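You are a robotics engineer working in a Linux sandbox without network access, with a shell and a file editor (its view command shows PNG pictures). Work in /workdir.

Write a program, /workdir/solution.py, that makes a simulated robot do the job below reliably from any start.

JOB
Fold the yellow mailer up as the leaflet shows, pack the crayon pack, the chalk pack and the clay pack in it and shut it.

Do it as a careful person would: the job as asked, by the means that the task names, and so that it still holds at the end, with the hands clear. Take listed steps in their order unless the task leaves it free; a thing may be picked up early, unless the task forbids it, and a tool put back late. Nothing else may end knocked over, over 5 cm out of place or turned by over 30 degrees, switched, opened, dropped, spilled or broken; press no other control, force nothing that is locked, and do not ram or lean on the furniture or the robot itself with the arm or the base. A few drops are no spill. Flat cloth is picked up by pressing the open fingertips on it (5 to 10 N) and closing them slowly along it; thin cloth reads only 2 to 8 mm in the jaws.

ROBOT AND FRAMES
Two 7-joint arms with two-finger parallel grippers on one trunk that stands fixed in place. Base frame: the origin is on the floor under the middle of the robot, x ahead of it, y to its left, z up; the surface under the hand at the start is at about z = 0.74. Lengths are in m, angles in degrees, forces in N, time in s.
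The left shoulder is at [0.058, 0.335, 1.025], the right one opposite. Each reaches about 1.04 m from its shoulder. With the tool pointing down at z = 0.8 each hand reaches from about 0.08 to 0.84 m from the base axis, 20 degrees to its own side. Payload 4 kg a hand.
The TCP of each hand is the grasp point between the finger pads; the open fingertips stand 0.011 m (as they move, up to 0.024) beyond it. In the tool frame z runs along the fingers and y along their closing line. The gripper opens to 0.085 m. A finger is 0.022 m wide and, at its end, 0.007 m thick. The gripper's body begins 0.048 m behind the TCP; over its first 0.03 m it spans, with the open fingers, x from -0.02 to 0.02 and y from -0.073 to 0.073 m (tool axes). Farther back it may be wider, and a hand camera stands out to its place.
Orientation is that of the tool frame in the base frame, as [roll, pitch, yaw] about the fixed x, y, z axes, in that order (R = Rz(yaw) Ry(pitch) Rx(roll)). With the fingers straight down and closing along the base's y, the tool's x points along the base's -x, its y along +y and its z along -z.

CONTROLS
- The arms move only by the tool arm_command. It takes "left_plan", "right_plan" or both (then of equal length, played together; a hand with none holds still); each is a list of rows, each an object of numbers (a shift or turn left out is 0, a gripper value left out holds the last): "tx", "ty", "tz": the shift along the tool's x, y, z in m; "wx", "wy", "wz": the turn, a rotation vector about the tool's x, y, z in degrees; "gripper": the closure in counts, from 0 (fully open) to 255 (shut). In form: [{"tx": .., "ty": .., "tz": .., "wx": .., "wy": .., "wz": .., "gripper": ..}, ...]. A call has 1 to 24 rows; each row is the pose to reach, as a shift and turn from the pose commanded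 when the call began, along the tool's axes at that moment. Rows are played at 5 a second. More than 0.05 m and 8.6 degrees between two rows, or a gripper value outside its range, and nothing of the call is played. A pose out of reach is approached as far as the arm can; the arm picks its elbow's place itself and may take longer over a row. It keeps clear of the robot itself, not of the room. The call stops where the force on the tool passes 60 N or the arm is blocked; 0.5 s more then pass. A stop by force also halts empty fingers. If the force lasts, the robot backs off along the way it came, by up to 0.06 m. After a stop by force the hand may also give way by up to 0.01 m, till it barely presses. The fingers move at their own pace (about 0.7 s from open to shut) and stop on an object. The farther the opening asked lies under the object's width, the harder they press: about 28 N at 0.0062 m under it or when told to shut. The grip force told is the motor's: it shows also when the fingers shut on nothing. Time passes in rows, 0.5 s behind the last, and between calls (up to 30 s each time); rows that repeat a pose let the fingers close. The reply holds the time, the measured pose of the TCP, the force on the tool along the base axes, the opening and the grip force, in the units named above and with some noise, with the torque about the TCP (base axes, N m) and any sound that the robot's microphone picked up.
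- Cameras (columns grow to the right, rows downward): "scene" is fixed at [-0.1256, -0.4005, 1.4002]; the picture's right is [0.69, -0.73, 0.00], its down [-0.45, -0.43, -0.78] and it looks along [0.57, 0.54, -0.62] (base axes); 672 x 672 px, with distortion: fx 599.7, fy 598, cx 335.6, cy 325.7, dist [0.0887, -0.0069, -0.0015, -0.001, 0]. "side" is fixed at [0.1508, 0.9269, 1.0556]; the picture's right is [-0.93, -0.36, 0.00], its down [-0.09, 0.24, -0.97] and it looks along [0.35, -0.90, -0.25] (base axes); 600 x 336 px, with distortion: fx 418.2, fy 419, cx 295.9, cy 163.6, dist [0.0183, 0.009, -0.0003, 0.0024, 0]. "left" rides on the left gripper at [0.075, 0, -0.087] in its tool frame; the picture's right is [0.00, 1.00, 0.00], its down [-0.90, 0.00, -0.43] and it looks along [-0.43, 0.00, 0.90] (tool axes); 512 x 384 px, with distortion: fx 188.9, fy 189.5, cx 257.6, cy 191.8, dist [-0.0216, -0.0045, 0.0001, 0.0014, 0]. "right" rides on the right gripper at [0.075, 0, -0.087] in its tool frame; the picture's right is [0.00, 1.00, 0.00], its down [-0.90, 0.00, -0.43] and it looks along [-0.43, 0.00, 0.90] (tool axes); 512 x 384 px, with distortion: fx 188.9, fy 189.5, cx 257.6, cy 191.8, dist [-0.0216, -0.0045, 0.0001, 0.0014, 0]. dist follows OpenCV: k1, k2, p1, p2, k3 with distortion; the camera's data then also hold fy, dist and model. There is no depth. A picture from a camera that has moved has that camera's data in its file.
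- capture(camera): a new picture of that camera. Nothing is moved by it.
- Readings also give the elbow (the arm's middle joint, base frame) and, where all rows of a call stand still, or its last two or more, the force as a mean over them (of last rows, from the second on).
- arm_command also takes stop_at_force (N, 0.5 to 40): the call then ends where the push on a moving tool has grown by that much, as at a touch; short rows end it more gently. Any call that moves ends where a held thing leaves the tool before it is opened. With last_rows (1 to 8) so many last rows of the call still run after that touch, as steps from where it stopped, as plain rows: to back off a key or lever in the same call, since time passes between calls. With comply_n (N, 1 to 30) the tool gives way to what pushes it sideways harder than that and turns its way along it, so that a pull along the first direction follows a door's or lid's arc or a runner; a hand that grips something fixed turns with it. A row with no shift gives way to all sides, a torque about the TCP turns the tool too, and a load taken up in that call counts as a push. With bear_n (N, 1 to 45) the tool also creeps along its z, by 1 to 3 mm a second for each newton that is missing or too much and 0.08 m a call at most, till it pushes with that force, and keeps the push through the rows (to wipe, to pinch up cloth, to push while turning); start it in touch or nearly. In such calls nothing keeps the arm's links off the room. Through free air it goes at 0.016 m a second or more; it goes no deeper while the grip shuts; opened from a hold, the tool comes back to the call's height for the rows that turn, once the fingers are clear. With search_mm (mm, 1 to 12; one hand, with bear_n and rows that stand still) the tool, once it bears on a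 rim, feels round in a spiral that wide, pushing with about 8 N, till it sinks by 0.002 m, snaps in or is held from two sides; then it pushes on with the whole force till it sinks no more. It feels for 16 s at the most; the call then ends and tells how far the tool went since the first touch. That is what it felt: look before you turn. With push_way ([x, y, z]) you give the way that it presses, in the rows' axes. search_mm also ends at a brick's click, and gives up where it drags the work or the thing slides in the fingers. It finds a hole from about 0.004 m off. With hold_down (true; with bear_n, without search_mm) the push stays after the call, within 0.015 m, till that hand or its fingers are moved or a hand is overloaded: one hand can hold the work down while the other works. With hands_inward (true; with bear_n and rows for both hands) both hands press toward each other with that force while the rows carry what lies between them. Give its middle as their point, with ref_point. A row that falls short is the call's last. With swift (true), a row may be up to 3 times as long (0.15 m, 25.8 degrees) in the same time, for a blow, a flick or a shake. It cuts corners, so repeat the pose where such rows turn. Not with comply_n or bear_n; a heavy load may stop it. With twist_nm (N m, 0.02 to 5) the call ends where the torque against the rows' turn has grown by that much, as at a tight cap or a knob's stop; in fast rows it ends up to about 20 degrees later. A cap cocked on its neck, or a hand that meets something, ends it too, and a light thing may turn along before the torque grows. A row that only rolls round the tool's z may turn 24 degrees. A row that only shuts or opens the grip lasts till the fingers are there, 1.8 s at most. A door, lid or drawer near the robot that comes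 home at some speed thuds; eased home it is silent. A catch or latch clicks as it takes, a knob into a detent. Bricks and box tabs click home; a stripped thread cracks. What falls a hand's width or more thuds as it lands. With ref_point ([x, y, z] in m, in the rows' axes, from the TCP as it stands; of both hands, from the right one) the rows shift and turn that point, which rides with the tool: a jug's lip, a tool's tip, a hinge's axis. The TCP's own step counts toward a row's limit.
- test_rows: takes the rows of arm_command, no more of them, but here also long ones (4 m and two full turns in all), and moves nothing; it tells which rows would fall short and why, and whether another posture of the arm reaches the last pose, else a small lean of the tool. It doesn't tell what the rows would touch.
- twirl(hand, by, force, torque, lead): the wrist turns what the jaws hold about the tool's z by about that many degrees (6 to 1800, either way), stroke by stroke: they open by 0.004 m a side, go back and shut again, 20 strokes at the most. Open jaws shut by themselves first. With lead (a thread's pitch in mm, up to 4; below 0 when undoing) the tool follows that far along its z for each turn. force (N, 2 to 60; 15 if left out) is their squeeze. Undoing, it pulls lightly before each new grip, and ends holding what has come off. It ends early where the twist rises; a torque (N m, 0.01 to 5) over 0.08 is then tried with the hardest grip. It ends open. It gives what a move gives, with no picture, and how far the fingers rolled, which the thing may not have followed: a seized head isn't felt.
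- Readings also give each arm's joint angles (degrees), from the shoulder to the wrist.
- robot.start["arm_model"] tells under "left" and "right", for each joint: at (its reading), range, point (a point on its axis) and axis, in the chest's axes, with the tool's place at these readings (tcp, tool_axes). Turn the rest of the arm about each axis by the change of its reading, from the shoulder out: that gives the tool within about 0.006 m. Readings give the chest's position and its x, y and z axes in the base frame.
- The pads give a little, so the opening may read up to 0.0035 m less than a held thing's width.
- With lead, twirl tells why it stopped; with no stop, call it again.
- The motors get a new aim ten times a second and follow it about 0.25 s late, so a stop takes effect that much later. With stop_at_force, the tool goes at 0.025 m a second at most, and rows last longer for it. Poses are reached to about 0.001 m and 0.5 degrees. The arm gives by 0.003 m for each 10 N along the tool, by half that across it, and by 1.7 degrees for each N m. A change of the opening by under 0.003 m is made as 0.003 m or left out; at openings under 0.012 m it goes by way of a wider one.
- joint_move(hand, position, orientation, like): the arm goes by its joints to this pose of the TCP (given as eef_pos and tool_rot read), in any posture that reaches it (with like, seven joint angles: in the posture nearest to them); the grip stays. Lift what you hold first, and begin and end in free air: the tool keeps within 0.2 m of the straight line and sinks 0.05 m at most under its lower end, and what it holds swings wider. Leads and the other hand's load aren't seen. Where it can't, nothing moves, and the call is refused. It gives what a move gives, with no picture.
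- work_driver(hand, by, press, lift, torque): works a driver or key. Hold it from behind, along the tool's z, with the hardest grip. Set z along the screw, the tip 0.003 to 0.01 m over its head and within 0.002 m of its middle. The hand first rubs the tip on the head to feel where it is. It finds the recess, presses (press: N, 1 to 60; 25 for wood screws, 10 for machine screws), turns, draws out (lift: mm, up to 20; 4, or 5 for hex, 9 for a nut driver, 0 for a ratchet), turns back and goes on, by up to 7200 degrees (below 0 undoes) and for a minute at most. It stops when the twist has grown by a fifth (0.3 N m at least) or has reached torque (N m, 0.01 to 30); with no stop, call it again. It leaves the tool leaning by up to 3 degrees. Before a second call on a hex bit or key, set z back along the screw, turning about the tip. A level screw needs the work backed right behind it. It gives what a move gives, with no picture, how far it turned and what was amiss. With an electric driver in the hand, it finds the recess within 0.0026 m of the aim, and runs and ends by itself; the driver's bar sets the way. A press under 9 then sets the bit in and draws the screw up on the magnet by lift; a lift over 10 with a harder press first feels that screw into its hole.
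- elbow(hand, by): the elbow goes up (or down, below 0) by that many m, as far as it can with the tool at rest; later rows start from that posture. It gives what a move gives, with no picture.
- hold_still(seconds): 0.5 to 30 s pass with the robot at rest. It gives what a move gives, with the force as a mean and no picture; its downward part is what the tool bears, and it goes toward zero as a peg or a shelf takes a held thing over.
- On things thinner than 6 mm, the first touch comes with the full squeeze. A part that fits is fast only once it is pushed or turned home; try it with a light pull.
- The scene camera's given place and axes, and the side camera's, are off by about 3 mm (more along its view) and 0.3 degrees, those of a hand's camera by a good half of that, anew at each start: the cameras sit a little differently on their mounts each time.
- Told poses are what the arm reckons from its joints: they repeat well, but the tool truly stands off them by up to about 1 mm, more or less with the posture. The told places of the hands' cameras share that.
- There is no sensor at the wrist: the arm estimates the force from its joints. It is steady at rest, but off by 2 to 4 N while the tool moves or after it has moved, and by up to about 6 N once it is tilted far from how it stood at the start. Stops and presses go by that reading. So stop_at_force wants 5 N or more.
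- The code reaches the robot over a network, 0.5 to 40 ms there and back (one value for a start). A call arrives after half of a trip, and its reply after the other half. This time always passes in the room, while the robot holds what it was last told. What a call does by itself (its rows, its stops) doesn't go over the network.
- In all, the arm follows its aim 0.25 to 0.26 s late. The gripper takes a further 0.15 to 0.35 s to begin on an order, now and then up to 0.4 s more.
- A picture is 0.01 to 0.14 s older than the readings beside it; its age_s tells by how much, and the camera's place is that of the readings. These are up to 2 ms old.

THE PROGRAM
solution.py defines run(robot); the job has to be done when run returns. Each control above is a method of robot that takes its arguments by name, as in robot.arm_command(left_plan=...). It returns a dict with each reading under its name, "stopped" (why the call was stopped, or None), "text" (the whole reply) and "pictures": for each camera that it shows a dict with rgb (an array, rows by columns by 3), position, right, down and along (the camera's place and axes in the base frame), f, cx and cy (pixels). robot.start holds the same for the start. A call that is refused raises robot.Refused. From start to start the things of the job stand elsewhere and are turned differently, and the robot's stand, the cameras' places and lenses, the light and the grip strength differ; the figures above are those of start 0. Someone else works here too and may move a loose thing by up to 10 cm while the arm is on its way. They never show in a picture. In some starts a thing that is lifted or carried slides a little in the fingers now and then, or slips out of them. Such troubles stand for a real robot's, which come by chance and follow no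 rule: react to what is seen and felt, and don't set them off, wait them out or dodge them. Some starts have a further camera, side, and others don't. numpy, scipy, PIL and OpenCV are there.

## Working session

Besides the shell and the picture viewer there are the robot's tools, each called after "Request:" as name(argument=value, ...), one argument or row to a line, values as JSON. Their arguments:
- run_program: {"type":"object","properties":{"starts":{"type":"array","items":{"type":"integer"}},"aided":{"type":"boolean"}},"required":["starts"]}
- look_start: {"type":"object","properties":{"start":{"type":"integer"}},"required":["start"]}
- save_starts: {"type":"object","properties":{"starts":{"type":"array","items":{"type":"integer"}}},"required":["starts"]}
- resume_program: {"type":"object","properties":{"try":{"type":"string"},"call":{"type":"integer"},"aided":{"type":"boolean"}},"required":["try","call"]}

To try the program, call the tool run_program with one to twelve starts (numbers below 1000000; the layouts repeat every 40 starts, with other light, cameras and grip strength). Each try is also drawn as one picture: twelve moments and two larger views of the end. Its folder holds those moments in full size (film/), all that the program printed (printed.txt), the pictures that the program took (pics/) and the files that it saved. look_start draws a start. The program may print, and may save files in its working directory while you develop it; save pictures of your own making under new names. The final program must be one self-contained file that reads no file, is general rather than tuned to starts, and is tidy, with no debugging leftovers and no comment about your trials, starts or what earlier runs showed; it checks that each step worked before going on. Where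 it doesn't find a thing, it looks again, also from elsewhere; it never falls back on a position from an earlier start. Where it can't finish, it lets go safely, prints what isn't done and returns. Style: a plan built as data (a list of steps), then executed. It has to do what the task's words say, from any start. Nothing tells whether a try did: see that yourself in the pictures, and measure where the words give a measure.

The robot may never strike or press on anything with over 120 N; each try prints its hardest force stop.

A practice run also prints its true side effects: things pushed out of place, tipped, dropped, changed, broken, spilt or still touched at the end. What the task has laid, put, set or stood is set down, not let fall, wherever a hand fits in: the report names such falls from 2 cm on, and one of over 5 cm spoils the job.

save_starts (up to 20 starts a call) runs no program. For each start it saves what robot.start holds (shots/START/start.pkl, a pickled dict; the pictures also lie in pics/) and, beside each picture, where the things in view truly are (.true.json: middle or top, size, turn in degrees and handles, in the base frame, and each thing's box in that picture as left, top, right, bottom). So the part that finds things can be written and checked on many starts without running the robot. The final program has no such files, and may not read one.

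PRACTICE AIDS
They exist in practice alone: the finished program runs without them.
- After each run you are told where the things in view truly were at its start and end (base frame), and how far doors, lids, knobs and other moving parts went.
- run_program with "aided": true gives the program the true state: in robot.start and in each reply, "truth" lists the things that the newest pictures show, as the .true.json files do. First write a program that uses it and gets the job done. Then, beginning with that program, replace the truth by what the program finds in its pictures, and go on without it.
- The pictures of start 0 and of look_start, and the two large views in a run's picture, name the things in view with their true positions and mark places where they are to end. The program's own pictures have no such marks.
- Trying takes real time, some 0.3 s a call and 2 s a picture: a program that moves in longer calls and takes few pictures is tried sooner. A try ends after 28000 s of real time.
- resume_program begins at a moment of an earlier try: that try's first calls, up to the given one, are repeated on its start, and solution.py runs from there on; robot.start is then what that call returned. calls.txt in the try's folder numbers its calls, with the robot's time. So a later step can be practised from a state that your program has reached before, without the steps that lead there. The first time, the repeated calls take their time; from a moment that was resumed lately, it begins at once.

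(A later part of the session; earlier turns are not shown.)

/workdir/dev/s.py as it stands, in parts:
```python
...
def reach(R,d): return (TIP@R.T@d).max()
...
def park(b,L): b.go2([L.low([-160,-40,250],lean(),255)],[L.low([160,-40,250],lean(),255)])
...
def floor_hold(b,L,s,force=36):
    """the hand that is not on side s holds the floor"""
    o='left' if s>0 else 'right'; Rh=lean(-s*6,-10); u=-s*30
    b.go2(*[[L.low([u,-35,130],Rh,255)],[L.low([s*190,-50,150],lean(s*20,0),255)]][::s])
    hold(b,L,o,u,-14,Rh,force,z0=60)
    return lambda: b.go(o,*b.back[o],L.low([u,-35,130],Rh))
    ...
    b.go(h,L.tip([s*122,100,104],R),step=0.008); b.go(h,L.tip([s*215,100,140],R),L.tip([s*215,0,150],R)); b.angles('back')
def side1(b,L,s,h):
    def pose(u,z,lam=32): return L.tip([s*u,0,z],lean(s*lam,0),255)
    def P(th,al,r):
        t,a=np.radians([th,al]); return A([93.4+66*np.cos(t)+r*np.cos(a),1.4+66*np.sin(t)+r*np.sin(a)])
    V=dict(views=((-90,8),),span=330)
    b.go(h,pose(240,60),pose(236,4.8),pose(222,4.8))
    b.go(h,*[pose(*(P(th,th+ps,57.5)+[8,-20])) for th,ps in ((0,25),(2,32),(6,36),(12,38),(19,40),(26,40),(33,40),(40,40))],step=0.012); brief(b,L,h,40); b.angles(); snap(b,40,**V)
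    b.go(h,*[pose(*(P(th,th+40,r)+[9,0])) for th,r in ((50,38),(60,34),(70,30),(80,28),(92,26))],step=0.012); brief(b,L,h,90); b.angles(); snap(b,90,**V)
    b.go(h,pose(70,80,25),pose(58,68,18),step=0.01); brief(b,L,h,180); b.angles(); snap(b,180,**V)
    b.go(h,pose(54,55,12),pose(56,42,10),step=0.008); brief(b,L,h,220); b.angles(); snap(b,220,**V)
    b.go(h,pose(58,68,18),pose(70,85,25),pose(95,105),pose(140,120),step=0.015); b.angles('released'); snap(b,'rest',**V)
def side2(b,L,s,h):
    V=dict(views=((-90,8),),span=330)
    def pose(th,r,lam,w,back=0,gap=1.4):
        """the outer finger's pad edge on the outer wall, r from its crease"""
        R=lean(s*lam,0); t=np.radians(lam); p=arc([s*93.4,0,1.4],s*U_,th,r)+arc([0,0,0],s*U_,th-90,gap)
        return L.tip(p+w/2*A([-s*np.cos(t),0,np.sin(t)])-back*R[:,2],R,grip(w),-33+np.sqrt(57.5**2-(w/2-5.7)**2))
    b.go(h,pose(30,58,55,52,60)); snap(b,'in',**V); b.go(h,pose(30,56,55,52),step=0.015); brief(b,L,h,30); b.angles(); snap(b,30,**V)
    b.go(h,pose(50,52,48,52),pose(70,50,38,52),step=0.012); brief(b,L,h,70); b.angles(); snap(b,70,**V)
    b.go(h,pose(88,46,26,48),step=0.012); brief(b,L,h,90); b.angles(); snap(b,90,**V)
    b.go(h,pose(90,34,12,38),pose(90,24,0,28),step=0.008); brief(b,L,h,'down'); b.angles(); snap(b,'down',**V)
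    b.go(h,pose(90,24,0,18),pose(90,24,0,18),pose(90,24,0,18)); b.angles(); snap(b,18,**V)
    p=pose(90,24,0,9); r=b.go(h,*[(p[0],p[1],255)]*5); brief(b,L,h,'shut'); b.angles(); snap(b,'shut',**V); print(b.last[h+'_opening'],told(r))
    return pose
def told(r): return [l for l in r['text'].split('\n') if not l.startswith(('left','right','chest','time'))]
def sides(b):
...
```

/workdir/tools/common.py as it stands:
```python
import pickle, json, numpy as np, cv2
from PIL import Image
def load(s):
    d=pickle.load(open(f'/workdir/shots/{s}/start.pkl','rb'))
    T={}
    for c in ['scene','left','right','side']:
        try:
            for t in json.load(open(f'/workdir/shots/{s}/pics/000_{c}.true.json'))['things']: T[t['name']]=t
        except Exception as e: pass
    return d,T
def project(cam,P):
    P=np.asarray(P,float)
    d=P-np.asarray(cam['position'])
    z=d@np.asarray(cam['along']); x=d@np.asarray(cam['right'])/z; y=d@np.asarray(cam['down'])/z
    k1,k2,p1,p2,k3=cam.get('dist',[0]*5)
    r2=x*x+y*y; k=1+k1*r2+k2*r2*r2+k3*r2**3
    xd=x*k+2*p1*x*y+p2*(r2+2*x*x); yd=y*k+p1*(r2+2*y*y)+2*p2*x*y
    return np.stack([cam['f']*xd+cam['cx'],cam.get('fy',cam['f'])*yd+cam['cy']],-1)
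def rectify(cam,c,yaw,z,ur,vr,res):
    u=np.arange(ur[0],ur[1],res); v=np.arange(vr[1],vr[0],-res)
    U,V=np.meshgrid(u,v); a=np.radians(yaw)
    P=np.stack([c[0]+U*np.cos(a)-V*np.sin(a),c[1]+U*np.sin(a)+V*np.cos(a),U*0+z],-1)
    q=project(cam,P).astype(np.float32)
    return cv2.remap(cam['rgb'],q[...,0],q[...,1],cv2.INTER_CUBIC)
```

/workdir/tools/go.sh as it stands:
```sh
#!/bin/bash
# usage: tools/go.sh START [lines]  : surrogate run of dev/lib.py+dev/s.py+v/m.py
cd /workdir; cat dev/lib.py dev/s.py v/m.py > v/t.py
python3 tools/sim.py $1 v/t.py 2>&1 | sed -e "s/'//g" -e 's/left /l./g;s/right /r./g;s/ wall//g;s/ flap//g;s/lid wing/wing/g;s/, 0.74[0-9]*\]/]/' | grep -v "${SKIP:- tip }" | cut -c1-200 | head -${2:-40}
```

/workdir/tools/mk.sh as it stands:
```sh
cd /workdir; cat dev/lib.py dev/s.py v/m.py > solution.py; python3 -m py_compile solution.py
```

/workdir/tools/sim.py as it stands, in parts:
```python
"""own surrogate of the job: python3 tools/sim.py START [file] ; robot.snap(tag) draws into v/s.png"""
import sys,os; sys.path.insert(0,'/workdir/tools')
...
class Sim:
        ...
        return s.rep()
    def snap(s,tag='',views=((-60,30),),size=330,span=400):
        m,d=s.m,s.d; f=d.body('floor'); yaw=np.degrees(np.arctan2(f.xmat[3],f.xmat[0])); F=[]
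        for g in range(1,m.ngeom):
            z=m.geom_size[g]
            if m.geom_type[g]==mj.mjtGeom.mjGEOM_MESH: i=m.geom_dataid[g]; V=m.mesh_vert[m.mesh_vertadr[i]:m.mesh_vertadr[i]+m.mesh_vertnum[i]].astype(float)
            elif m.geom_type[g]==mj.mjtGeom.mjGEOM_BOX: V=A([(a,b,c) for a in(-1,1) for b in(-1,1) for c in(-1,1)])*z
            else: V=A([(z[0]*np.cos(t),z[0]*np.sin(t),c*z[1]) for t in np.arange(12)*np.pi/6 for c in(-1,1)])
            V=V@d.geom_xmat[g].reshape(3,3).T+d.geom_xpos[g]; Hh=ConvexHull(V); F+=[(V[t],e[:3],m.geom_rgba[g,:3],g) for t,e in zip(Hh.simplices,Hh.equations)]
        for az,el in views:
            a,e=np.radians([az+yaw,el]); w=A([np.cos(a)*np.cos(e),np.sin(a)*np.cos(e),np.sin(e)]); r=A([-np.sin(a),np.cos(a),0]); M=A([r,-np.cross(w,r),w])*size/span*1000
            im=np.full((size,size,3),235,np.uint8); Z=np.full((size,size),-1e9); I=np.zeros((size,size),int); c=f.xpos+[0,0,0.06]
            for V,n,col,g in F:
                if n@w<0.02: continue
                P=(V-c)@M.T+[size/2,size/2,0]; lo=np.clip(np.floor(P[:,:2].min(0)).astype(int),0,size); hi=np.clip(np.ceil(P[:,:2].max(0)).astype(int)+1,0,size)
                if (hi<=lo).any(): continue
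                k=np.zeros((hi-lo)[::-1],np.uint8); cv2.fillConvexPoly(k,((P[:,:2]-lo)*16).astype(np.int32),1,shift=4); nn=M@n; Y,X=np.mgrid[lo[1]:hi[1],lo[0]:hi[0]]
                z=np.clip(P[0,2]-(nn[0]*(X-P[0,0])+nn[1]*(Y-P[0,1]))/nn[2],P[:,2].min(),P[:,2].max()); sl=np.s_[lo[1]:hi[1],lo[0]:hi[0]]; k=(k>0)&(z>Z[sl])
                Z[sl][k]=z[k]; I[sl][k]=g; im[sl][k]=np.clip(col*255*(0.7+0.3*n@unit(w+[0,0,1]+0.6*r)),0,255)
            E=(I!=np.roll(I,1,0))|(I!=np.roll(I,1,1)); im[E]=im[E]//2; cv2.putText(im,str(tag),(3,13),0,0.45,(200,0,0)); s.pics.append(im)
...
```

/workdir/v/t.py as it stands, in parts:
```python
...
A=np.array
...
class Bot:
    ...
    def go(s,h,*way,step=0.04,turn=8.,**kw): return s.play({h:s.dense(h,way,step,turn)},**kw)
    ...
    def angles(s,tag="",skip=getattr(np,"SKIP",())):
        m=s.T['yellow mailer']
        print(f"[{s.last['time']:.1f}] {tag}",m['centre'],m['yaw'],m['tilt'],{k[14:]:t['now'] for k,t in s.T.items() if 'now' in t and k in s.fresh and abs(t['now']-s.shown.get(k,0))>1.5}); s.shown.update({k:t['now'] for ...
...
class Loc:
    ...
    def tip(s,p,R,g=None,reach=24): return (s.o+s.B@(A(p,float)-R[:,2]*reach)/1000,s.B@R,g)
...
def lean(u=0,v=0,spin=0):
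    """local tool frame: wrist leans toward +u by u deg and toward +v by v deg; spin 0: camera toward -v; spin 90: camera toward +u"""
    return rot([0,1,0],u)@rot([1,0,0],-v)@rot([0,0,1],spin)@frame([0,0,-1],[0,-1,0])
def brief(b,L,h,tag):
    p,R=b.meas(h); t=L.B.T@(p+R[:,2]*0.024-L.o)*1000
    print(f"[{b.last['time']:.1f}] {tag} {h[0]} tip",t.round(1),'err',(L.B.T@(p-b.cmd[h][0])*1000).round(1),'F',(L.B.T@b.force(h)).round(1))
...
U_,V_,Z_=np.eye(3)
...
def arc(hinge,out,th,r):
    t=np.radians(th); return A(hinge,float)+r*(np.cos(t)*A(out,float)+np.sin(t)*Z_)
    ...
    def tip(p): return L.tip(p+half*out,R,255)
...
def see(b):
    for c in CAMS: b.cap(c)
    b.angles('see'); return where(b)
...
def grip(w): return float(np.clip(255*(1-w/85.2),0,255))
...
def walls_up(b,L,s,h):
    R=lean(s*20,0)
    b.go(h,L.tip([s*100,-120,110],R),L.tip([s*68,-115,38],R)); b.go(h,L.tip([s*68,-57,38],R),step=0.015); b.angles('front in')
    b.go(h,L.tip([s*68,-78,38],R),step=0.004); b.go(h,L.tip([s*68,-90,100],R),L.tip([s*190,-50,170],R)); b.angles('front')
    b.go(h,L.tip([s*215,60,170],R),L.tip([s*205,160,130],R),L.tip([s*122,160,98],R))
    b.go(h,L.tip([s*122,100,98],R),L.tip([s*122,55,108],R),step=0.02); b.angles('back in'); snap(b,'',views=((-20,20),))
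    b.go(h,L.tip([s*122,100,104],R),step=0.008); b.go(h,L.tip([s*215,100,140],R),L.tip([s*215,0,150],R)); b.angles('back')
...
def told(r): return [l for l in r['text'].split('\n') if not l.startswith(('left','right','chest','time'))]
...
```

View /workdir/v/s.png

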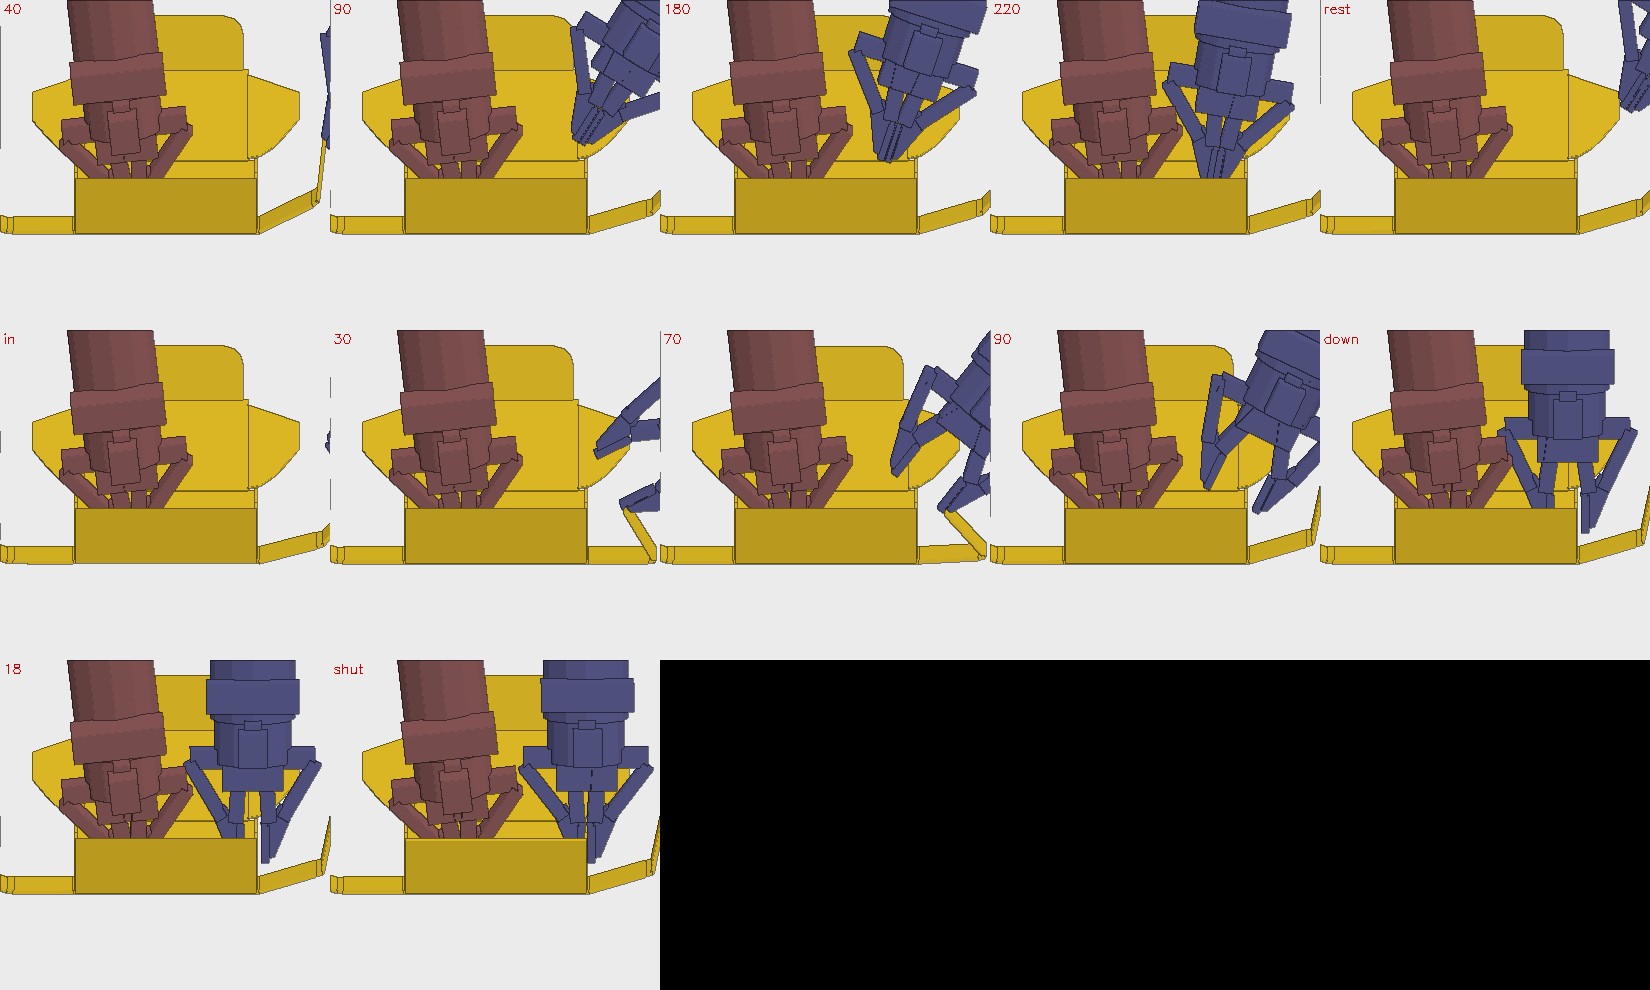

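```bash
cd /workdir; python3 - <<'E'
s=open('dev/s.py').read()
a=s.index("def side1(b,L,s,h):"); e=s.index("def side2(")
s=s[:a]+'''def side1(b,L,s,h):
    def pose(u,z,lam=32): return L.tip([s*u,0,z],lean(s*lam,0),255)
    def at(th,al,r,lam=32):
        R=lean(s*lam,0); d=arc([0,0,0],s*U_,al+90,1)
        return L.tip(arc(arc([s*93.4,0,1.4],s*U_,th,66),s*U_,al,r)-d*(reach(R,d)+1.4),R,255)
    V=dict(views=((-90,8),),span=380)
    b.go(h,pose(240,60),pose(236,4.8))
    b.go(h,*[pose(*p) for p in ((222,4.8),(218,8),(214,14),(209,19),(200,21),(185,22))],at(2,81,19),step=0.012); brief(b,L,h,0); b.angles(); snap(b,0,**V)
    b.go(h,at(10,90,18),at(20,100,18),at(32,112,18),at(45,125,20),step=0.012); brief(b,L,h,45); b.angles(); snap(b,45,**V)
    b.go(h,at(60,140,22),at(75,155,24),at(90,172,26,26),step=0.012); brief(b,L,h,90); b.angles(); snap(b,90,**V)
    b.go(h,at(93,195,28,20),at(88,215,31,15),step=0.008); brief(b,L,h,220); b.angles(); snap(b,220,**V)
    b.go(h,pose(60,68,18),pose(72,85,25),pose(95,105),pose(140,120),step=0.015); b.angles('released'); snap(b,'rest',**V)
'''+s[e:]
s=s.replace("Rh=lean(-s*6,-10); u=-s*30","Rh=lean(-s*7,-10); u=-s*32")
open('dev/s.py','w').write(s)
s=open('tools/sim.py').read()
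s=s.replace("c=f.xpos+[0,0,0.06]","c=f.xpos+[0,0,0.06]+f.xmat.reshape(3,3)@A(at)/1000").replace("size=330,span=400):","size=300,span=400,at=(0,0,0),hide=()):").replace("            z=m.geom_size[g]\n","            z=m.geom_size[g]\n            if m.geom(g).name in hide: continue\n")
open('tools/sim.py','w').write(s)
s=open('dev/s.py').read()
s=s.replace("V=dict(views=((-90,8),),span=380)","V=dict(views=((-90,2),),span=240,at=(s*100,0,10),hide=('front wall',))").replace("V=dict(views=((-90,8),),span=330)","V=dict(views=((-90,2),),span=240,at=(s*100,0,10),hide=('front wall',))")
open('dev/s.py','w').write(s)
E
tools/go.sh 34 50
```

```text
[0.2] see [0.428, 0.22] -95.0 0.0 {front: 72.0, back: 62.0, tuck: 19.0, r.front ear: 90.0, r.back ear: 90.0, r.inner: 18.5, l.front ear: 90.0, l.back ear: 90.0, l.inner: 18.5}
   ## call 7 [] {r:wedge>r.inner: 5.6}
[9.4]  [0.4278, 0.2204] -95.0 0.1 {back: 67.1, r.outer: 9.8, r.wall top: 9.2, r.inner: 57.0}
   ## call 8 [] {r:wedge>r.inner: 9.0}
[11.1]  [0.4276, 0.2206] -95.1 0.0 {r.outer: 55.5, r.wall top: 5.8, r.inner: 40.9}
   ## call 9 [] {r:wedge>r.inner: 2.4}
[12.6]  [0.4276, 0.2207] -95.1 0.0 {back: 64.4, r.front ear: 108.5, r.back ear: 103.5, r.outer: 96.1, r.wall top: 8.2, r.inner: 49.4}
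[13.7]  [0.4274, 0.2206] -95.2 0.0 {r.front ear: 99.2, r.outer: 81.6, r.inner: 105.7}
[16.0] released [0.4273, 0.2207] -95.2 0.1 {back: 67.2, r.outer: 47.8, r.wall top: 0.2, r.inner: 55.2}
[18.2]  [0.4273, 0.2208] -95.2 0.1 {r.outer: 58.3, r.wall top: 4.2, r.inner: 73.3}
[19.3]  [0.4273, 0.2208] -95.2 0.0 {r.outer: 75.8, r.inner: 77.9}
[20.0]  [0.4273, 0.2209] -95.2 0.1 {r.outer: 86.5, r.wall top: 5.8, r.inner: 86.0}
[21.1]  [0.4265, 0.2206] -95.7 0.0 {r.front ear: 90.0, r.back ear: 90.1, r.outer: 90.6, r.wall top: 14.8, r.inner: 133.4}
[22.0]  [0.4255, 0.2198] -96.2 0.1 {r.wall top: 32.2, r.inner: 128.7}
[23.3]  [0.4255, 0.2185] -96.1 0.1 {r.wall top: 42.2, r.inner: 125.9}
0.015143369996345258 []
sim 18 calls 23 s; real 5 hardest 33
```

View /workdir/v/s.png

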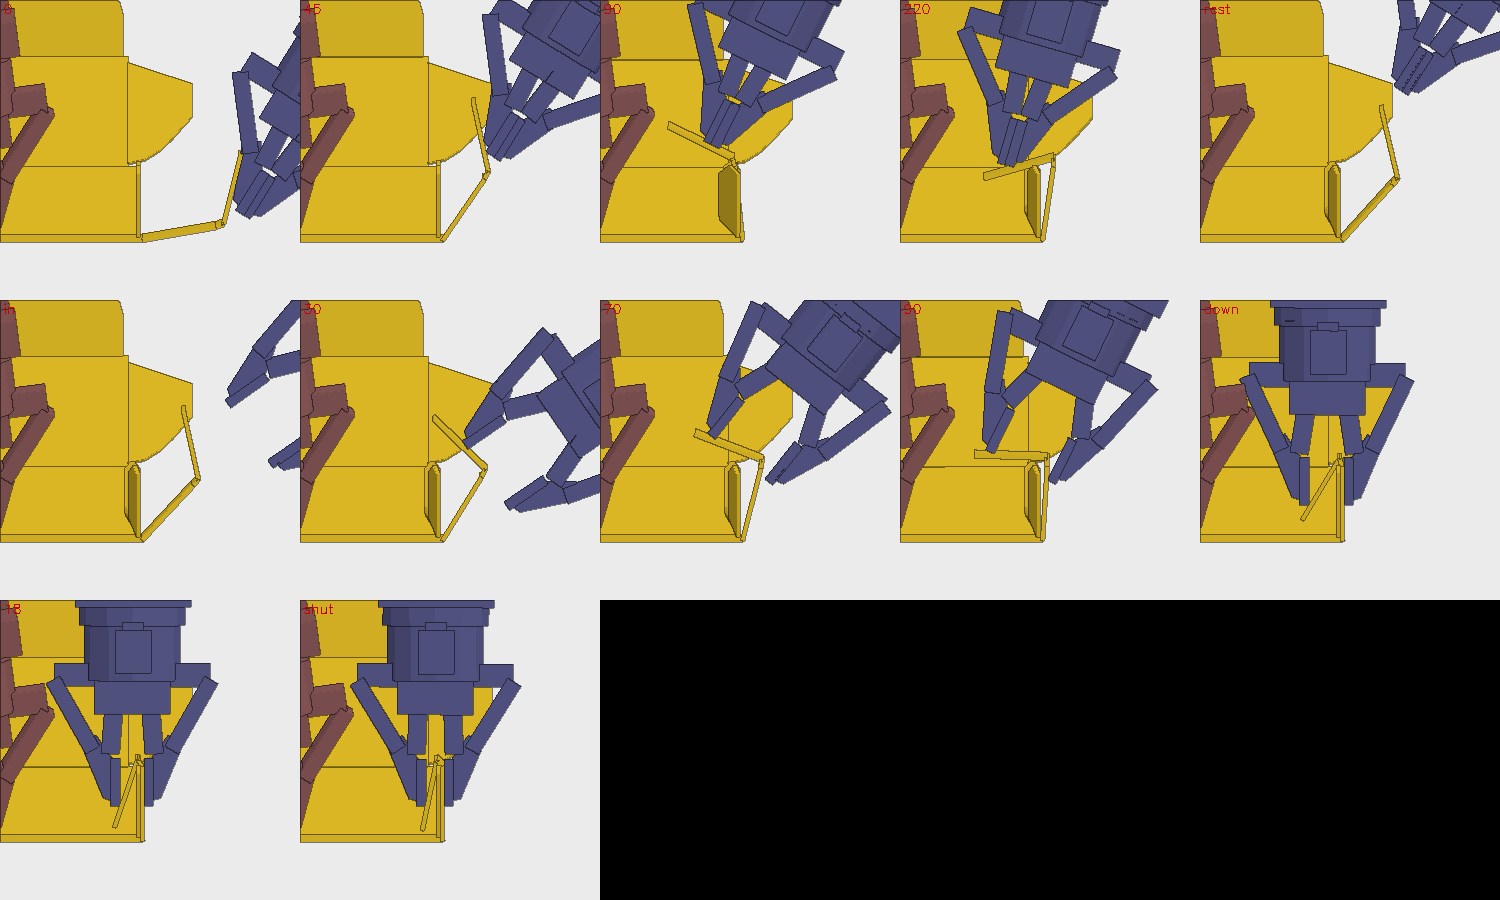

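```bash
cd /workdir; cat > v/m.py <<'E'
CAMS=('scene','right')
def run(robot):
    b=Bot(robot); L=see(b); h='right'; walls_up(b,L,1,h); L=see(b)
    side1(b,L,1,h); see(b); pose=side2(b,L,1,h); see(b)
    p=b.cmd[h]; r=b.go(h,*[(p[0],p[1],grip(28))]*4); b.angles('open'); print(told(r)); see(b)
E
tools/mk.sh
```

```text
(no output)
```

Request:
resume_program(
  try="027_start34",
  call=176,
  aided=true,
)

```text
start 34: the program ran to its end; ended at 282 s after 32 calls; force stops 0; side effects: kit box is still touched; kit box right inner is still touched; picture: runs/029_start34/film.png
truly, at the start (base frame, m): yellow mailer middle [0.352, 0.158, 0.741], turned -92.0 degrees; crayon pack middle [0.34, -0.212, 0.753], turned -85.0 degrees; yellow mailer inside top [0.356, 0.158, 0.743], turned -92.0 degrees; chalk pack middle [0.42, -0.211, 0.753], turned -94.0 degrees; clay pack middle [0.5, -0.21, 0.753], turned -86.0 degrees; yellow mailer lid middle [0.507, 0.152, 0.741], turned to -0.0 degrees (shut 90.0, open 0.0); yellow mailer tuck flap middle [0.58, 0.149, 0.741], turned to -0.0 degrees (shut 90.0, open 0.0); yellow mailer left lid wing middle [0.511, 0.255, 0.741], turned to 0.0 degrees (shut 90.0, open 0.0); yellow mailer back wall middle [0.43, 0.155, 0.741], turned to -0.0 degrees (shut 90.0, open 0.0); yellow mailer right lid wing middle [0.503, 0.049, 0.741], turned to 0.0 degrees (shut 90.0, open 0.0); yellow mailer left back ear middle [0.433, 0.266, 0.741], turned to 0.0 degrees (shut 90.0, open 0.0); art goods tray middle [0.42, -0.211, 0.747], turned -89.0 degrees; mailer leaflet middle [0.758, 0.158, 0.873], turned -86.0 degrees; yellow mailer right back ear middle [0.425, 0.044, 0.741], turned to 0.0 degrees (shut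 90.0, open 0.0); green plug middle [0.527, -0.377, 0.746], turned -90.0 degrees; yellow mailer left outer wall middle [0.356, 0.281, 0.741], turned to -0.0 degrees (shut 90.0, open 0.0)
truly, at the end (base frame, m): yellow mailer middle [0.428, 0.22, 0.741], turned -95.0 degrees; crayon pack middle [0.34, -0.212, 0.753], turned -85.0 degrees; yellow mailer inside top [0.432, 0.22, 0.743], turned -95.0 degrees; chalk pack middle [0.42, -0.211, 0.753], turned -94.0 degrees; clay pack middle [0.5, -0.21, 0.753], turned -86.0 degrees; yellow mailer right wall top middle [0.42, 0.129, 0.803], turned to 48.4 degrees (shut 90.0, open 0.0); yellow mailer right inner wall middle [0.421, 0.14, 0.778], turned to 114.5 degrees (shut 90.0, open 0.0); yellow mailer right outer wall middle [0.42, 0.127, 0.771], turned to 89.7 degrees (shut 90.0, open 0.0); yellow mailer right back ear middle [0.457, 0.127, 0.774], turned to 89.3 degrees (shut 90.0, open 0.0); yellow mailer right front ear middle [0.383, 0.134, 0.775], turned to 89.4 degrees (shut 90.0, open 0.0); yellow mailer front wall middle [0.37, 0.225, 0.769], turned to 71.2 degrees (shut 90.0, open 0.0); yellow mailer left front ear middle [0.398, 0.313, 0.775], turned to 90.8 degrees (shut 90.0, open 0.0); yellow mailer left back ear middle [0.472, 0.306, 0.774], turned to 90.3 degrees (shut 90.0, open 0.0); yellow mailer back wall middle [0.485, 0.215, 0.77], turned to 73.6 degrees (shut 90.0, open 0.0); yellow mailer left outer wall middle [0.439, 0.342, 0.742], turned to 0.1 degrees (shut 90.0, open 0.0); yellow mailer right lid wing middle [0.497, 0.11, 0.844], turned to 1.5 degrees (shut 90.0, open 0.0)
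truly, parts that move: yellow mailer lid turns from 90 (shut) to 0 (open) degrees: -0 at the start, -0 to 0.5 on the way, 0.5 at the end; yellow mailer tuck flap turns from 90 (shut) to 0 (open) degrees: -0 at the start, -0 to 19.3 on the way, 19.3 at the end; yellow mailer left lid wing turns from 90 (shut) to 0 (open) degrees: 0 at the start, 0 to 0.1 on the way, 0.1 at the end; yellow mailer back wall turns from 90 (shut) to 0 (open) degrees: -0 at the start, -0 to 92.4 on the way, 73.6 at the end; yellow mailer right lid wing turns from 90 (shut) to 0 (open) degrees: 0 at the start, 0 to 2.2 on the way, 1.5 at the end; yellow mailer left back ear turns from 90 (shut) to 0 (open) degrees: 0 at the start, -5.5 to 172 on the way, 90.3 at the end; yellow mailer right back ear turns from 90 (shut) to 0 (open) degrees: 0 at the start, 0 to 119.9 on the way, 89.3 at the end; yellow mailer left outer wall turns from 90 (shut) to 0 (open) degrees: -0 at the start, -0 to 0.1 on the way, 0.1 at the end
}
[258.9] back [0.428, 0.22, 0.741] -95.0 0 {'back wall': 76.5}
[258.9] see [0.428, 0.22, 0.741] -95.0 0 {}
[263.1] 0 r tip [172.8   0.   21. ] err [ 0.6 -0.1  0.1] F [ 1.7 -1.1  1.6]
[263.1]  [0.428, 0.22, 0.741] -95.0 0 {'right outer wall': 6.5, 'right wall top': 14.0, 'right inner wall': 52.0}
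[265.0] 45 r tip [131.6  -0.1  67.3] err [-0.3 -0.2  0.4] F [0.8 0.3 2.7]
[265.0]  [0.428, 0.22, 0.741] -95.0 0 {'right outer wall': 54.9, 'right wall top': 9.0, 'right inner wall': 40.9}
[266.7] 90 r tip [68.8  1.1 75.1] err [0.6 1.1 0.6] F [ 2.7 -0.9  2.8]
[266.7]  [0.428, 0.22, 0.741] -95.0 0 {'right front ear': 114.5, 'right back ear': 119.9, 'right outer wall': 96.3, 'right wall top': 14.2, 'right inner wall': 44.8}
[268.1] 220 r tip [64.1  0.9 58.5] err [-2.2  0.9  3.3] F [-0.5  1.3  6.1]
[268.1]  [0.428, 0.22, 0.741] -95.0 0 {'front wall': 71.8, 'back wall': 73.4, 'right front ear': 106.0, 'right back ear': 108.6, 'right outer wall': 94.7, 'right wall top': 61.7, 'right inner wall': 50.3}
[270.6] released [0.428, 0.22, 0.741] -95.0 0 {'right front ear': 89.1, 'right outer wall': 48.9, 'right wall top': 28.4, 'right inner wall': 25.3}
[270.6] see [0.428, 0.22, 0.741] -95.0 0 {}
[273.7] 30 r tip [124.3   0.2  47.8] err [-0.7  0.2  0.1] F [-2.6 -0.   1.5]
[273.7]  [0.428, 0.22, 0.741] -95.0 0 {'right back ear': 88.8, 'right outer wall': 59.9, 'right wall top': 40.9, 'right inner wall': 32.0}
[275.0] 70 r tip [89.1  0.7 61.8] err [-0.2  0.7  0.4] F [-1.1 -0.2  1.1]
[275.0]  [0.428, 0.22, 0.741] -95.0 0 {'right outer wall': 85.8, 'right wall top': 35.6, 'right inner wall': 29.3}
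[275.9] 90 r tip [73.3  0.1 55.5] err [-0.4  0.1 -0.2] F [ 0.3 -2.4  0.3]
[275.9]  [0.428, 0.22, 0.741] -95.0 0 {'right back ear': 91.7, 'right outer wall': 90.3, 'right wall top': 47.5, 'right inner wall': 38.1}
[277.3] down r tip [79.9  0.1 26.6] err [-0.9  0.1  1.3] F [0.4 0.1 1.9]
[277.3]  [0.428, 0.22, 0.741] -95.0 0 {'right front ear': 96.1, 'right back ear': 97.4, 'right wall top': 61.7, 'right inner wall': 89.6}
[278.4]  [0.428, 0.22, 0.741] -95.0 0 {'right front ear': 89.2, 'right back ear': 89.2, 'right inner wall': 104.3}
[280.5] shut r tip [90.  -0.1 25.9] err [-0.3 -0.   0. ] F [ 2.4 -2.7 -0.7]
[280.5]  [0.428, 0.22, 0.741] -95.0 0 {'right wall top': 58.5, 'right inner wall': 121.0}
0.0091 []
[280.5] see [0.428, 0.22, 0.741] -95.0 0 {}
[282.3] open [0.428, 0.22, 0.741] -95.0 0 {'right wall top': 48.4, 'right inner wall': 114.5}
[]
[282.3] see [0.428, 0.22, 0.741] -95.0 0 {}
```

```bash
cd /workdir
tail -34 runs/029_start34/calls.txt | tr '\n' ';' | sed 's/ s arm_command//g'
cat > v/m.py <<'E'
CAMS=('scene','right')
def run(robot):
    b=Bot(robot); L=see(b); h='right'; s=1
    def C(u,z,lam): t=np.radians(lam); return L.tip([s*(u-7*np.cos(t)),0,z+7*np.sin(t)],lean(s*lam,0),255)
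    for u,z,lam in ((76,66,18),(76,60,10),(77,56,5),(78,52,0),(78,47,0)):
        b.go(h,C(u,z,lam),step=0.004); brief(b,L,h,z); b.angles()
    b.go(h,C(72,66,18),C(78,83,25),C(100,102,32),C(146,116,32),step=0.015); b.angles('released')
    pose=side2(b,L,1,h); see(b)
    p=b.cmd[h]; r=b.go(h,*[(p[0],p[1],grip(28))]*4); b.angles('open'); print(told(r)); see(b)
E
tools/mk.sh
```

```text
175 244.0 s capture;176 244.1 s capture;177 244.1 s capture;178 244.2 s capture;179 246.2;180 247.6;181 249.3;182 251.1;183 253.5;184 255.3;185 257.0;186 258.9;187 258.9 s capture;188 259.0 s capture;189 260.5;190 263.1;191 265.0;192 266.7;193 268.1;194 270.6;195 270.6 s capture;196 270.7 s capture;197 272.1;198 273.7;199 275.0;200 275.9;201 277.3;202 278.4;203 280.5;204 280.5 s capture;205 280.6 s capture;206 282.3;207 282.3 s capture;208 282.4 s capture;
```

Request:
resume_program(
  try="029_start34",
  call=192,
  aided=true,
)

```text
start 34: the program ran to its end; ended at 286 s after 20 calls; force stops 0; side effects: kit box is still touched; kit box right inner is still touched; picture: runs/030_start34/film.png
truly, at the start (base frame, m): yellow mailer middle [0.352, 0.158, 0.741], turned -92.0 degrees; crayon pack middle [0.34, -0.212, 0.753], turned -85.0 degrees; yellow mailer inside top [0.356, 0.158, 0.743], turned -92.0 degrees; chalk pack middle [0.42, -0.211, 0.753], turned -94.0 degrees; clay pack middle [0.5, -0.21, 0.753], turned -86.0 degrees; yellow mailer lid middle [0.507, 0.152, 0.741], turned to -0.0 degrees (shut 90.0, open 0.0); yellow mailer tuck flap middle [0.58, 0.149, 0.741], turned to -0.0 degrees (shut 90.0, open 0.0); yellow mailer left lid wing middle [0.511, 0.255, 0.741], turned to 0.0 degrees (shut 90.0, open 0.0); yellow mailer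 back wall middle [0.43, 0.155, 0.741], turned to -0.0 degrees (shut 90.0, open 0.0); yellow mailer right lid wing middle [0.503, 0.049, 0.741], turned to 0.0 degrees (shut 90.0, open 0.0); yellow mailer left back ear middle [0.433, 0.266, 0.741], turned to 0.0 degrees (shut 90.0, open 0.0); art goods tray middle [0.42, -0.211, 0.747], turned -89.0 degrees; mailer leaflet middle [0.758, 0.158, 0.873], turned -86.0 degrees; yellow mailer right back ear middle [0.425, 0.044, 0.741], turned to 0.0 degrees (shut 90.0, open 0.0); green plug middle [0.527, -0.377, 0.746], turned -90.0 degrees; yellow mailer left outer wall middle [0.356, 0.281, 0.741], turned to -0.0 degrees (shut 90.0, open 0.0)
truly, at the end (base frame, m): yellow mailer middle [0.428, 0.219, 0.741], turned -95.0 degrees; crayon pack middle [0.34, -0.212, 0.753], turned -85.0 degrees; yellow mailer inside top [0.432, 0.219, 0.743], turned -95.0 degrees; chalk pack middle [0.42, -0.211, 0.753], turned -94.0 degrees; clay pack middle [0.5, -0.21, 0.753], turned -86.0 degrees; yellow mailer right wall top middle [0.421, 0.128, 0.803], turned to 50.3 degrees (shut 90.0, open 0.0); yellow mailer right inner wall middle [0.422, 0.14, 0.778], turned to 111.2 degrees (shut 90.0, open 0.0); yellow mailer right outer wall middle [0.42, 0.126, 0.771], turned to 89.5 degrees (shut 90.0, open 0.0); yellow mailer right back ear middle [0.457, 0.126, 0.774], turned to 89.3 degrees (shut 90.0, open 0.0); yellow mailer right front ear middle [0.383, 0.132, 0.775], turned to 89.2 degrees (shut 90.0, open 0.0); yellow mailer front wall middle [0.37, 0.224, 0.769], turned to 71.1 degrees (shut 90.0, open 0.0); yellow mailer left front ear middle [0.398, 0.311, 0.775], turned to 90.8 degrees (shut 90.0, open 0.0); yellow mailer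 left back ear middle [0.472, 0.305, 0.774], turned to 90.3 degrees (shut 90.0, open 0.0); yellow mailer back wall middle [0.485, 0.214, 0.77], turned to 74.1 degrees (shut 90.0, open 0.0); yellow mailer left outer wall middle [0.439, 0.341, 0.742], turned to 0.1 degrees (shut 90.0, open 0.0); yellow mailer right lid wing middle [0.497, 0.109, 0.844], turned to 1.5 degrees (shut 90.0, open 0.0)
truly, parts that move: yellow mailer lid turns from 90 (shut) to 0 (open) degrees: -0 at the start, -0 to 0.5 on the way, 0.5 at the end; yellow mailer tuck flap turns from 90 (shut) to 0 (open) degrees: -0 at the start, -0 to 19.3 on the way, 19.3 at the end; yellow mailer left lid wing turns from 90 (shut) to 0 (open) degrees: 0 at the start, 0 to 0.1 on the way, 0.1 at the end; yellow mailer back wall turns from 90 (shut) to 0 (open) degrees: -0 at the start, -0 to 92.4 on the way, 74.1 at the end; yellow mailer right lid wing turns from 90 (shut) to 0 (open) degrees: 0 at the start, 0 to 2.2 on the way, 1.5 at the end; yellow mailer left back ear turns from 90 (shut) to 0 (open) degrees: 0 at the start, 0 to 90.4 on the way, 90.3 at the end; yellow mailer right back ear turns from 90 (shut) to 0 (open) degrees: 0 at the start, 0 to 120 on the way, 89.3 at the end; yellow mailer left outer wall turns from 90 (shut) to 0 (open) degrees: -0 at the start, -0 to 0.1 on the way, 0.1 at the end
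t back ear': 112.7, 'right front ear': 108.7}
[268.7] 60 r tip [66.8 -0.3 64.1] err [-2.2 -0.3  2.8] F [2.  0.4 3.6]
[268.7]  [0.428, 0.22, 0.741] -95.0 0 {'right inner wall': 63.1, 'right wall top': 35.7, 'right outer wall': 94.0, 'right back ear': 104.2, 'right front ear': 102.8}
[269.6] 56 r tip [67.8 -0.1 59.1] err [-2.1 -0.1  2.5] F [0.1 0.8 6.4]
[269.6]  [0.428, 0.22, 0.741] -95.0 0 {'right wall top': 51.8, 'right outer wall': 92.4, 'right back ear': 98.8, 'right front ear': 98.2}
[270.6] 52 r tip [68.1 -1.1 54.2] err [-2.7 -1.2  2.2] F [ 0.3 -1.1  4. ]
[270.6]  [0.428, 0.22, 0.741] -95.0 0 {'right inner wall': 60.5, 'right wall top': 65.6, 'front wall': 72.0, 'right outer wall': 89.3, 'right back ear': 94.4, 'right front ear': 93.5}
[271.5] 47 r tip [67.9 -1.5 48.8] err [-3.  -1.6  1.8] F [-1.1  0.3  5.2]
[271.5]  [0.428, 0.22, 0.741] -95.0 0 {'right inner wall': 65.6, 'right wall top': 70.3, 'right outer wall': 87.6, 'right back ear': 88.6, 'right front ear': 88.5}
[274.4] released [0.428, 0.22, 0.741] -95.0 0 {'right inner wall': 33.5, 'right wall top': 33.8, 'right outer wall': 50.2}
[277.4] 30 r tip [123.4  -1.4  46.2] err [-1.7 -1.3 -1.4] F [-5.  -0.5 -0.3]
[277.4]  [0.428, 0.22, 0.741] -95.0 0 {'right inner wall': 43.0, 'right wall top': 46.7}
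[278.8] 70 r tip [88.9 -0.3 60.7] err [-0.4 -0.3 -0.7] F [-1.8 -0.9 -0.6]
[278.8]  [0.428, 0.22, 0.741] -95.0 0 {'right inner wall': 41.2, 'right wall top': 44.1, 'right outer wall': 73.1}
[279.9] 90 r tip [72.8 -1.3 54.8] err [-0.9 -1.2 -0.8] F [ 0.1 -1.1  0.8]
[279.9]  [0.428, 0.22, 0.741] -95.0 0 {'right inner wall': 43.3, 'right wall top': 46.1, 'right outer wall': 88.3}
STOP stopped in row 4 (right hand): the held thing left the tool; the commanded pose is now the measured one
[281.9] down r tip [79.7 -0.8 26.6] err [0. 0. 0.] F [ 1.7 -1.7  1.2]
[281.9]  [0.428, 0.22, 0.741] -95.0 0 {'right inner wall': 87.2, 'right wall top': 63.4, 'right outer wall': 91.4, 'right back ear': 97.8, 'right front ear': 97.0}
[283.0]  [0.428, 0.219, 0.741] -95.0 0 {'right inner wall': 104.1, 'right outer wall': 89.4, 'right back ear': 89.7, 'right front ear': 89.5}
[284.6] shut r tip [89.7  1.  25.7] err [-0.5  0.9 -0.2] F [1.1 0.3 0.3]
[284.6]  [0.429, 0.22, 0.741] -95.0 0 {'right inner wall': 119.7, 'right wall top': 59.8}
0.0091 []
[284.6] see [0.429, 0.22, 0.741] -95.0 0 {}
[286.4] open [0.428, 0.219, 0.741] -95.0 0 {'right inner wall': 111.2, 'right wall top': 50.3}
[]
[286.4] see [0.428, 0.219, 0.741] -95.0 0 {}
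```

```bash
cd /workdir
python3 - <<'E'
s=open('dev/s.py').read()
e=s.index("def told(r)")
s=s[:e]+'''def side3(b,L,s,h,off):
    o='left' if s>0 else 'right'; VA=17; VB=-20
    def pose(u,z,lam=32): return L.tip([s*u,VA,z],lean(s*lam,0),255)
    def at(th,al,r,lam=32):
        R=lean(s*lam,0); d=arc([0,0,0],s*U_,al+90,1)
        return L.tip(arc(arc([s*93.4,VA,1.4],s*U_,th,66),s*U_,al,r)-d*(reach(R,d)+1.4),R,255)
    def ins(al,r=42,more=0):
        R=lean(-s*35,-4); d=arc([0,0,0],s*U_,al+90,1)
        return L.tip(arc([s*86.7,VB,60.5],s*U_,al,r)-d*(reach(R,d)+1.4-more),R,255)
    V=dict(views=((-90,2),),span=240,at=(s*80,0,10),hide=('front wall',))
    b.go(h,pose(240,60),pose(236,4.8))
    b.go(h,*[pose(*p) for p in ((222,4.8),(218,8),(214,14),(209,19),(200,21),(185,22))],at(2,81,19),step=0.012); b.angles()
    b.go(h,at(10,90,18),at(20,100,18,38),at(32,112,18,44),at(45,125,18,50),step=0.012); b.angles(); snap(b,45,**V)
    b.go(h,at(60,135,18,55),at(75,148,18,55),at(88,158,19,55),step=0.012); brief(b,L,h,90); b.angles(); snap(b,90,**V)
    for u,z in ((65,73),(65,68),(66,63),(67,58),(68,54)):
        b.go(h,pose(u,z,55),step=0.004); brief(b,L,h,z); b.angles(); snap(b,z,**V)
    b.go(o,*b.back[o],L.tip([-s*20,VB,50],lean(-s*20,-6)),L.tip([s*25,VB,78],lean(-s*35,-4)),ins(200)); b.angles(); snap(b,200,**V)
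    b.go(o,*[ins(a) for a in range(210,261,10)]); brief(b,L,o,260); b.angles(); snap(b,260,**V)
    for m in (0,4,8):
        r=b.go(o,ins(270,more=m),ins(270,more=m)); brief(b,L,o,m); b.angles(); print(told(r))
    snap(b,270,**V)
    r=b.go(o,ins(250),ins(230),L.tip([s*10,VB,60],lean(-s*25,-4))); b.angles('inner free'); print(told(r))
    r=b.go(h,pose(66,68,55),pose(70,85,55),step=0.006); b.angles('top free'); print(told(r)); snap(b,'free',**V)
'''+s[e:]
open('dev/s.py','w').write(s)
E
cat > v/m.py <<'E'
CAMS=('scene',)
SIM=dict(box=(0.428,0.22,-95),fold={'front wall':72,'back wall':68,'ear':90,'inner wall':18.5,'tuck flap':19})
def run(robot):
    b=Bot(robot); L=see(b); park(b,L); off=floor_hold(b,L,1)
    side3(b,L,1,'right',off)
E
SKIP=xxx tools/go.sh 34 60 | cut -c1-150
```

```text
[0.2] see [0.428, 0.22] -95.0 0.0 {front: 72.0, back: 68.0, tuck: 19.0, r.front ear: 90.0, r.back ear: 90.0, r.inner: 18.5, l.front ear: 90.0, l.back 
[5.6] hold l tip [-32.2 -14.1   5.2] err [ 1.3  2.  10.6] F [ 0.8  1.5 32.8]
   ## call 7 [] {r:wedge>r.inner: 5.6}
[9.4]  [0.4277, 0.2204] -95.0 0.1 {back: 73.8, r.outer: 9.9, r.wall top: 9.2, r.inner: 57.1}
   ## call 8 [] {r:wedge>r.inner: 8.1}
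[11.1]  [0.4277, 0.2206] -95.0 0.0 {r.outer: 57.2, r.wall top: 3.6, r.inner: 33.4}
[12.6] 90 r tip [80.3 16.3 81.3] err [ 0.4 -0.6  1.8] F [ 2.3 -1.1  4.2]
[12.6]  [0.4276, 0.2207] -95.0 0.1 {back: 71.4, r.front ear: 96.9, r.back ear: 96.9, r.outer: 92.5}
[13.9] 73 r tip [63.2 14.7 78.5] err [-1.4 -2.   5. ] F [-0.3 -3.2  9.4]
[13.9]  [0.4276, 0.2208] -95.0 0.1 {front: 69.8, back: 66.2, r.front ear: 107.1, r.back ear: 104.9, r.outer: 96.2, r.wall top: 10.3, r.inner: 57.5}
   ## call 11 [] {r:wedge>r.inner: 19.8}
[14.6] 68 r tip [63.4 14.3 72.6] err [-1.3 -2.4  4.2] F [-0.3 -3.9  7.5]
[14.6]  [0.4276, 0.2208] -95.0 0.0 {back: 71.3, r.front ear: 103.3, r.back ear: 103.3, r.outer: 85.1, r.inner: 92.7}
   ## call 12 [] {r:wedge>r.inner: 16.7}
[15.3] 63 r tip [63.6 14.2 69.9] err [-2.  -2.5  6.3] F [-1.3 -4.6 11.9]
[15.3]  [0.4277, 0.2208] -95.0 0.0 {r.back ear: 101.3, r.outer: 69.6, r.inner: 104.3}
   ## call 13 [] {r:wedge>r.inner: 21.5}
[16.0] 58 r tip [62.4 11.6 70.3] err [-3.9 -4.8 11.1] F [-2.6 -7.9 20.7]
[16.0]  [0.4277, 0.2208] -95.0 0.0 {back: 73.6, r.back ear: 103.4, r.wall top: 8.3}
   ## call 14 [] {r:wedge>r.inner: 27.2}
[16.7] 54 r tip [61.7 11.4 70.3] err [-5.3 -5.  14.7] F [-4.  -8.2 26.6]
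[16.7]  [0.4277, 0.2208] -95.0 0.0 {r.back ear: 105.4}
   ## call 15 [] {r:wedge>r.inner: 28.6}
[18.4]  [0.4314, 0.2184] -94.5 0.0 {r.back ear: 109.7, r.outer: 71.9}
   ## call 16 [] {r:wedge>r.inner: 28.8, l:wedge>r.inner: 8.6, r:link>r.inner: 7.1}
[19.9] 260 l tip [ 68.8 -20.1  20. ] err [-3.5 -0.2 -0.2] F [-8.2 -0.7  1.4]
[19.9]  [0.4202, 0.2048] -83.9 0.0 {back: 75.2, r.back ear: 118.8, r.outer: 75.0}
   ## call 17 [] {l:wedge>r.inner: 13.2, r:link>r.inner: 8.9, r:wedge>r.inner: 22.9}
[20.6] 0 l tip [ 73.1 -19.5  18. ] err [-5.   0.4 -0.3] F [-11.7  -0.2   2. ]
[20.6]  [0.4188, 0.2015] -81.5 0.0 {}
[]
   ## call 18 [] {l:wedge>r.inner: 16.0, r:link>r.inner: 11.5, r:wedge>r.inner: 22.0}
[21.3] 4 l tip [ 75.7 -19.2  17.6] err [-6.3  0.6 -0.6] F [-14.3  -0.    1.8]
[21.3]  [0.4179, 0.1994] -79.8 0.0 {r.back ear: 117.0}
[]
   ## call 19 [] {l:wedge>r.inner: 16.6, r:link>r.inner: 12.3, r:wedge>r.inner: 22.0}
[22.0] 8 l tip [ 78.8 -19.5  17.3] err [-7.2  0.4 -0.8] F [-16.4  -0.3   1.7]
[22.0]  [0.4163, 0.197] -78.2 0.0 {}
[]
   ## call 20 [] {l:wedge>r.inner: 7.2, r:link>r.inner: 23.5, r:wedge>r.inner: 17.2}
[23.1] inner free [0.4163, 0.197] -78.2 0.0 {r.back ear: 119.5}
[]
   ## call 21 [] {r:link>r.inner: 19.7, r:wedge>r.inner: 9.5}
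[24.6] top free [0.4149, 0.1969] -78.5 0.0 {r.back ear: 103.3, r.wall top: 5.0, r.inner: 86.3}
[]
sim 21 calls 25 s; real 6 hardest 33
```

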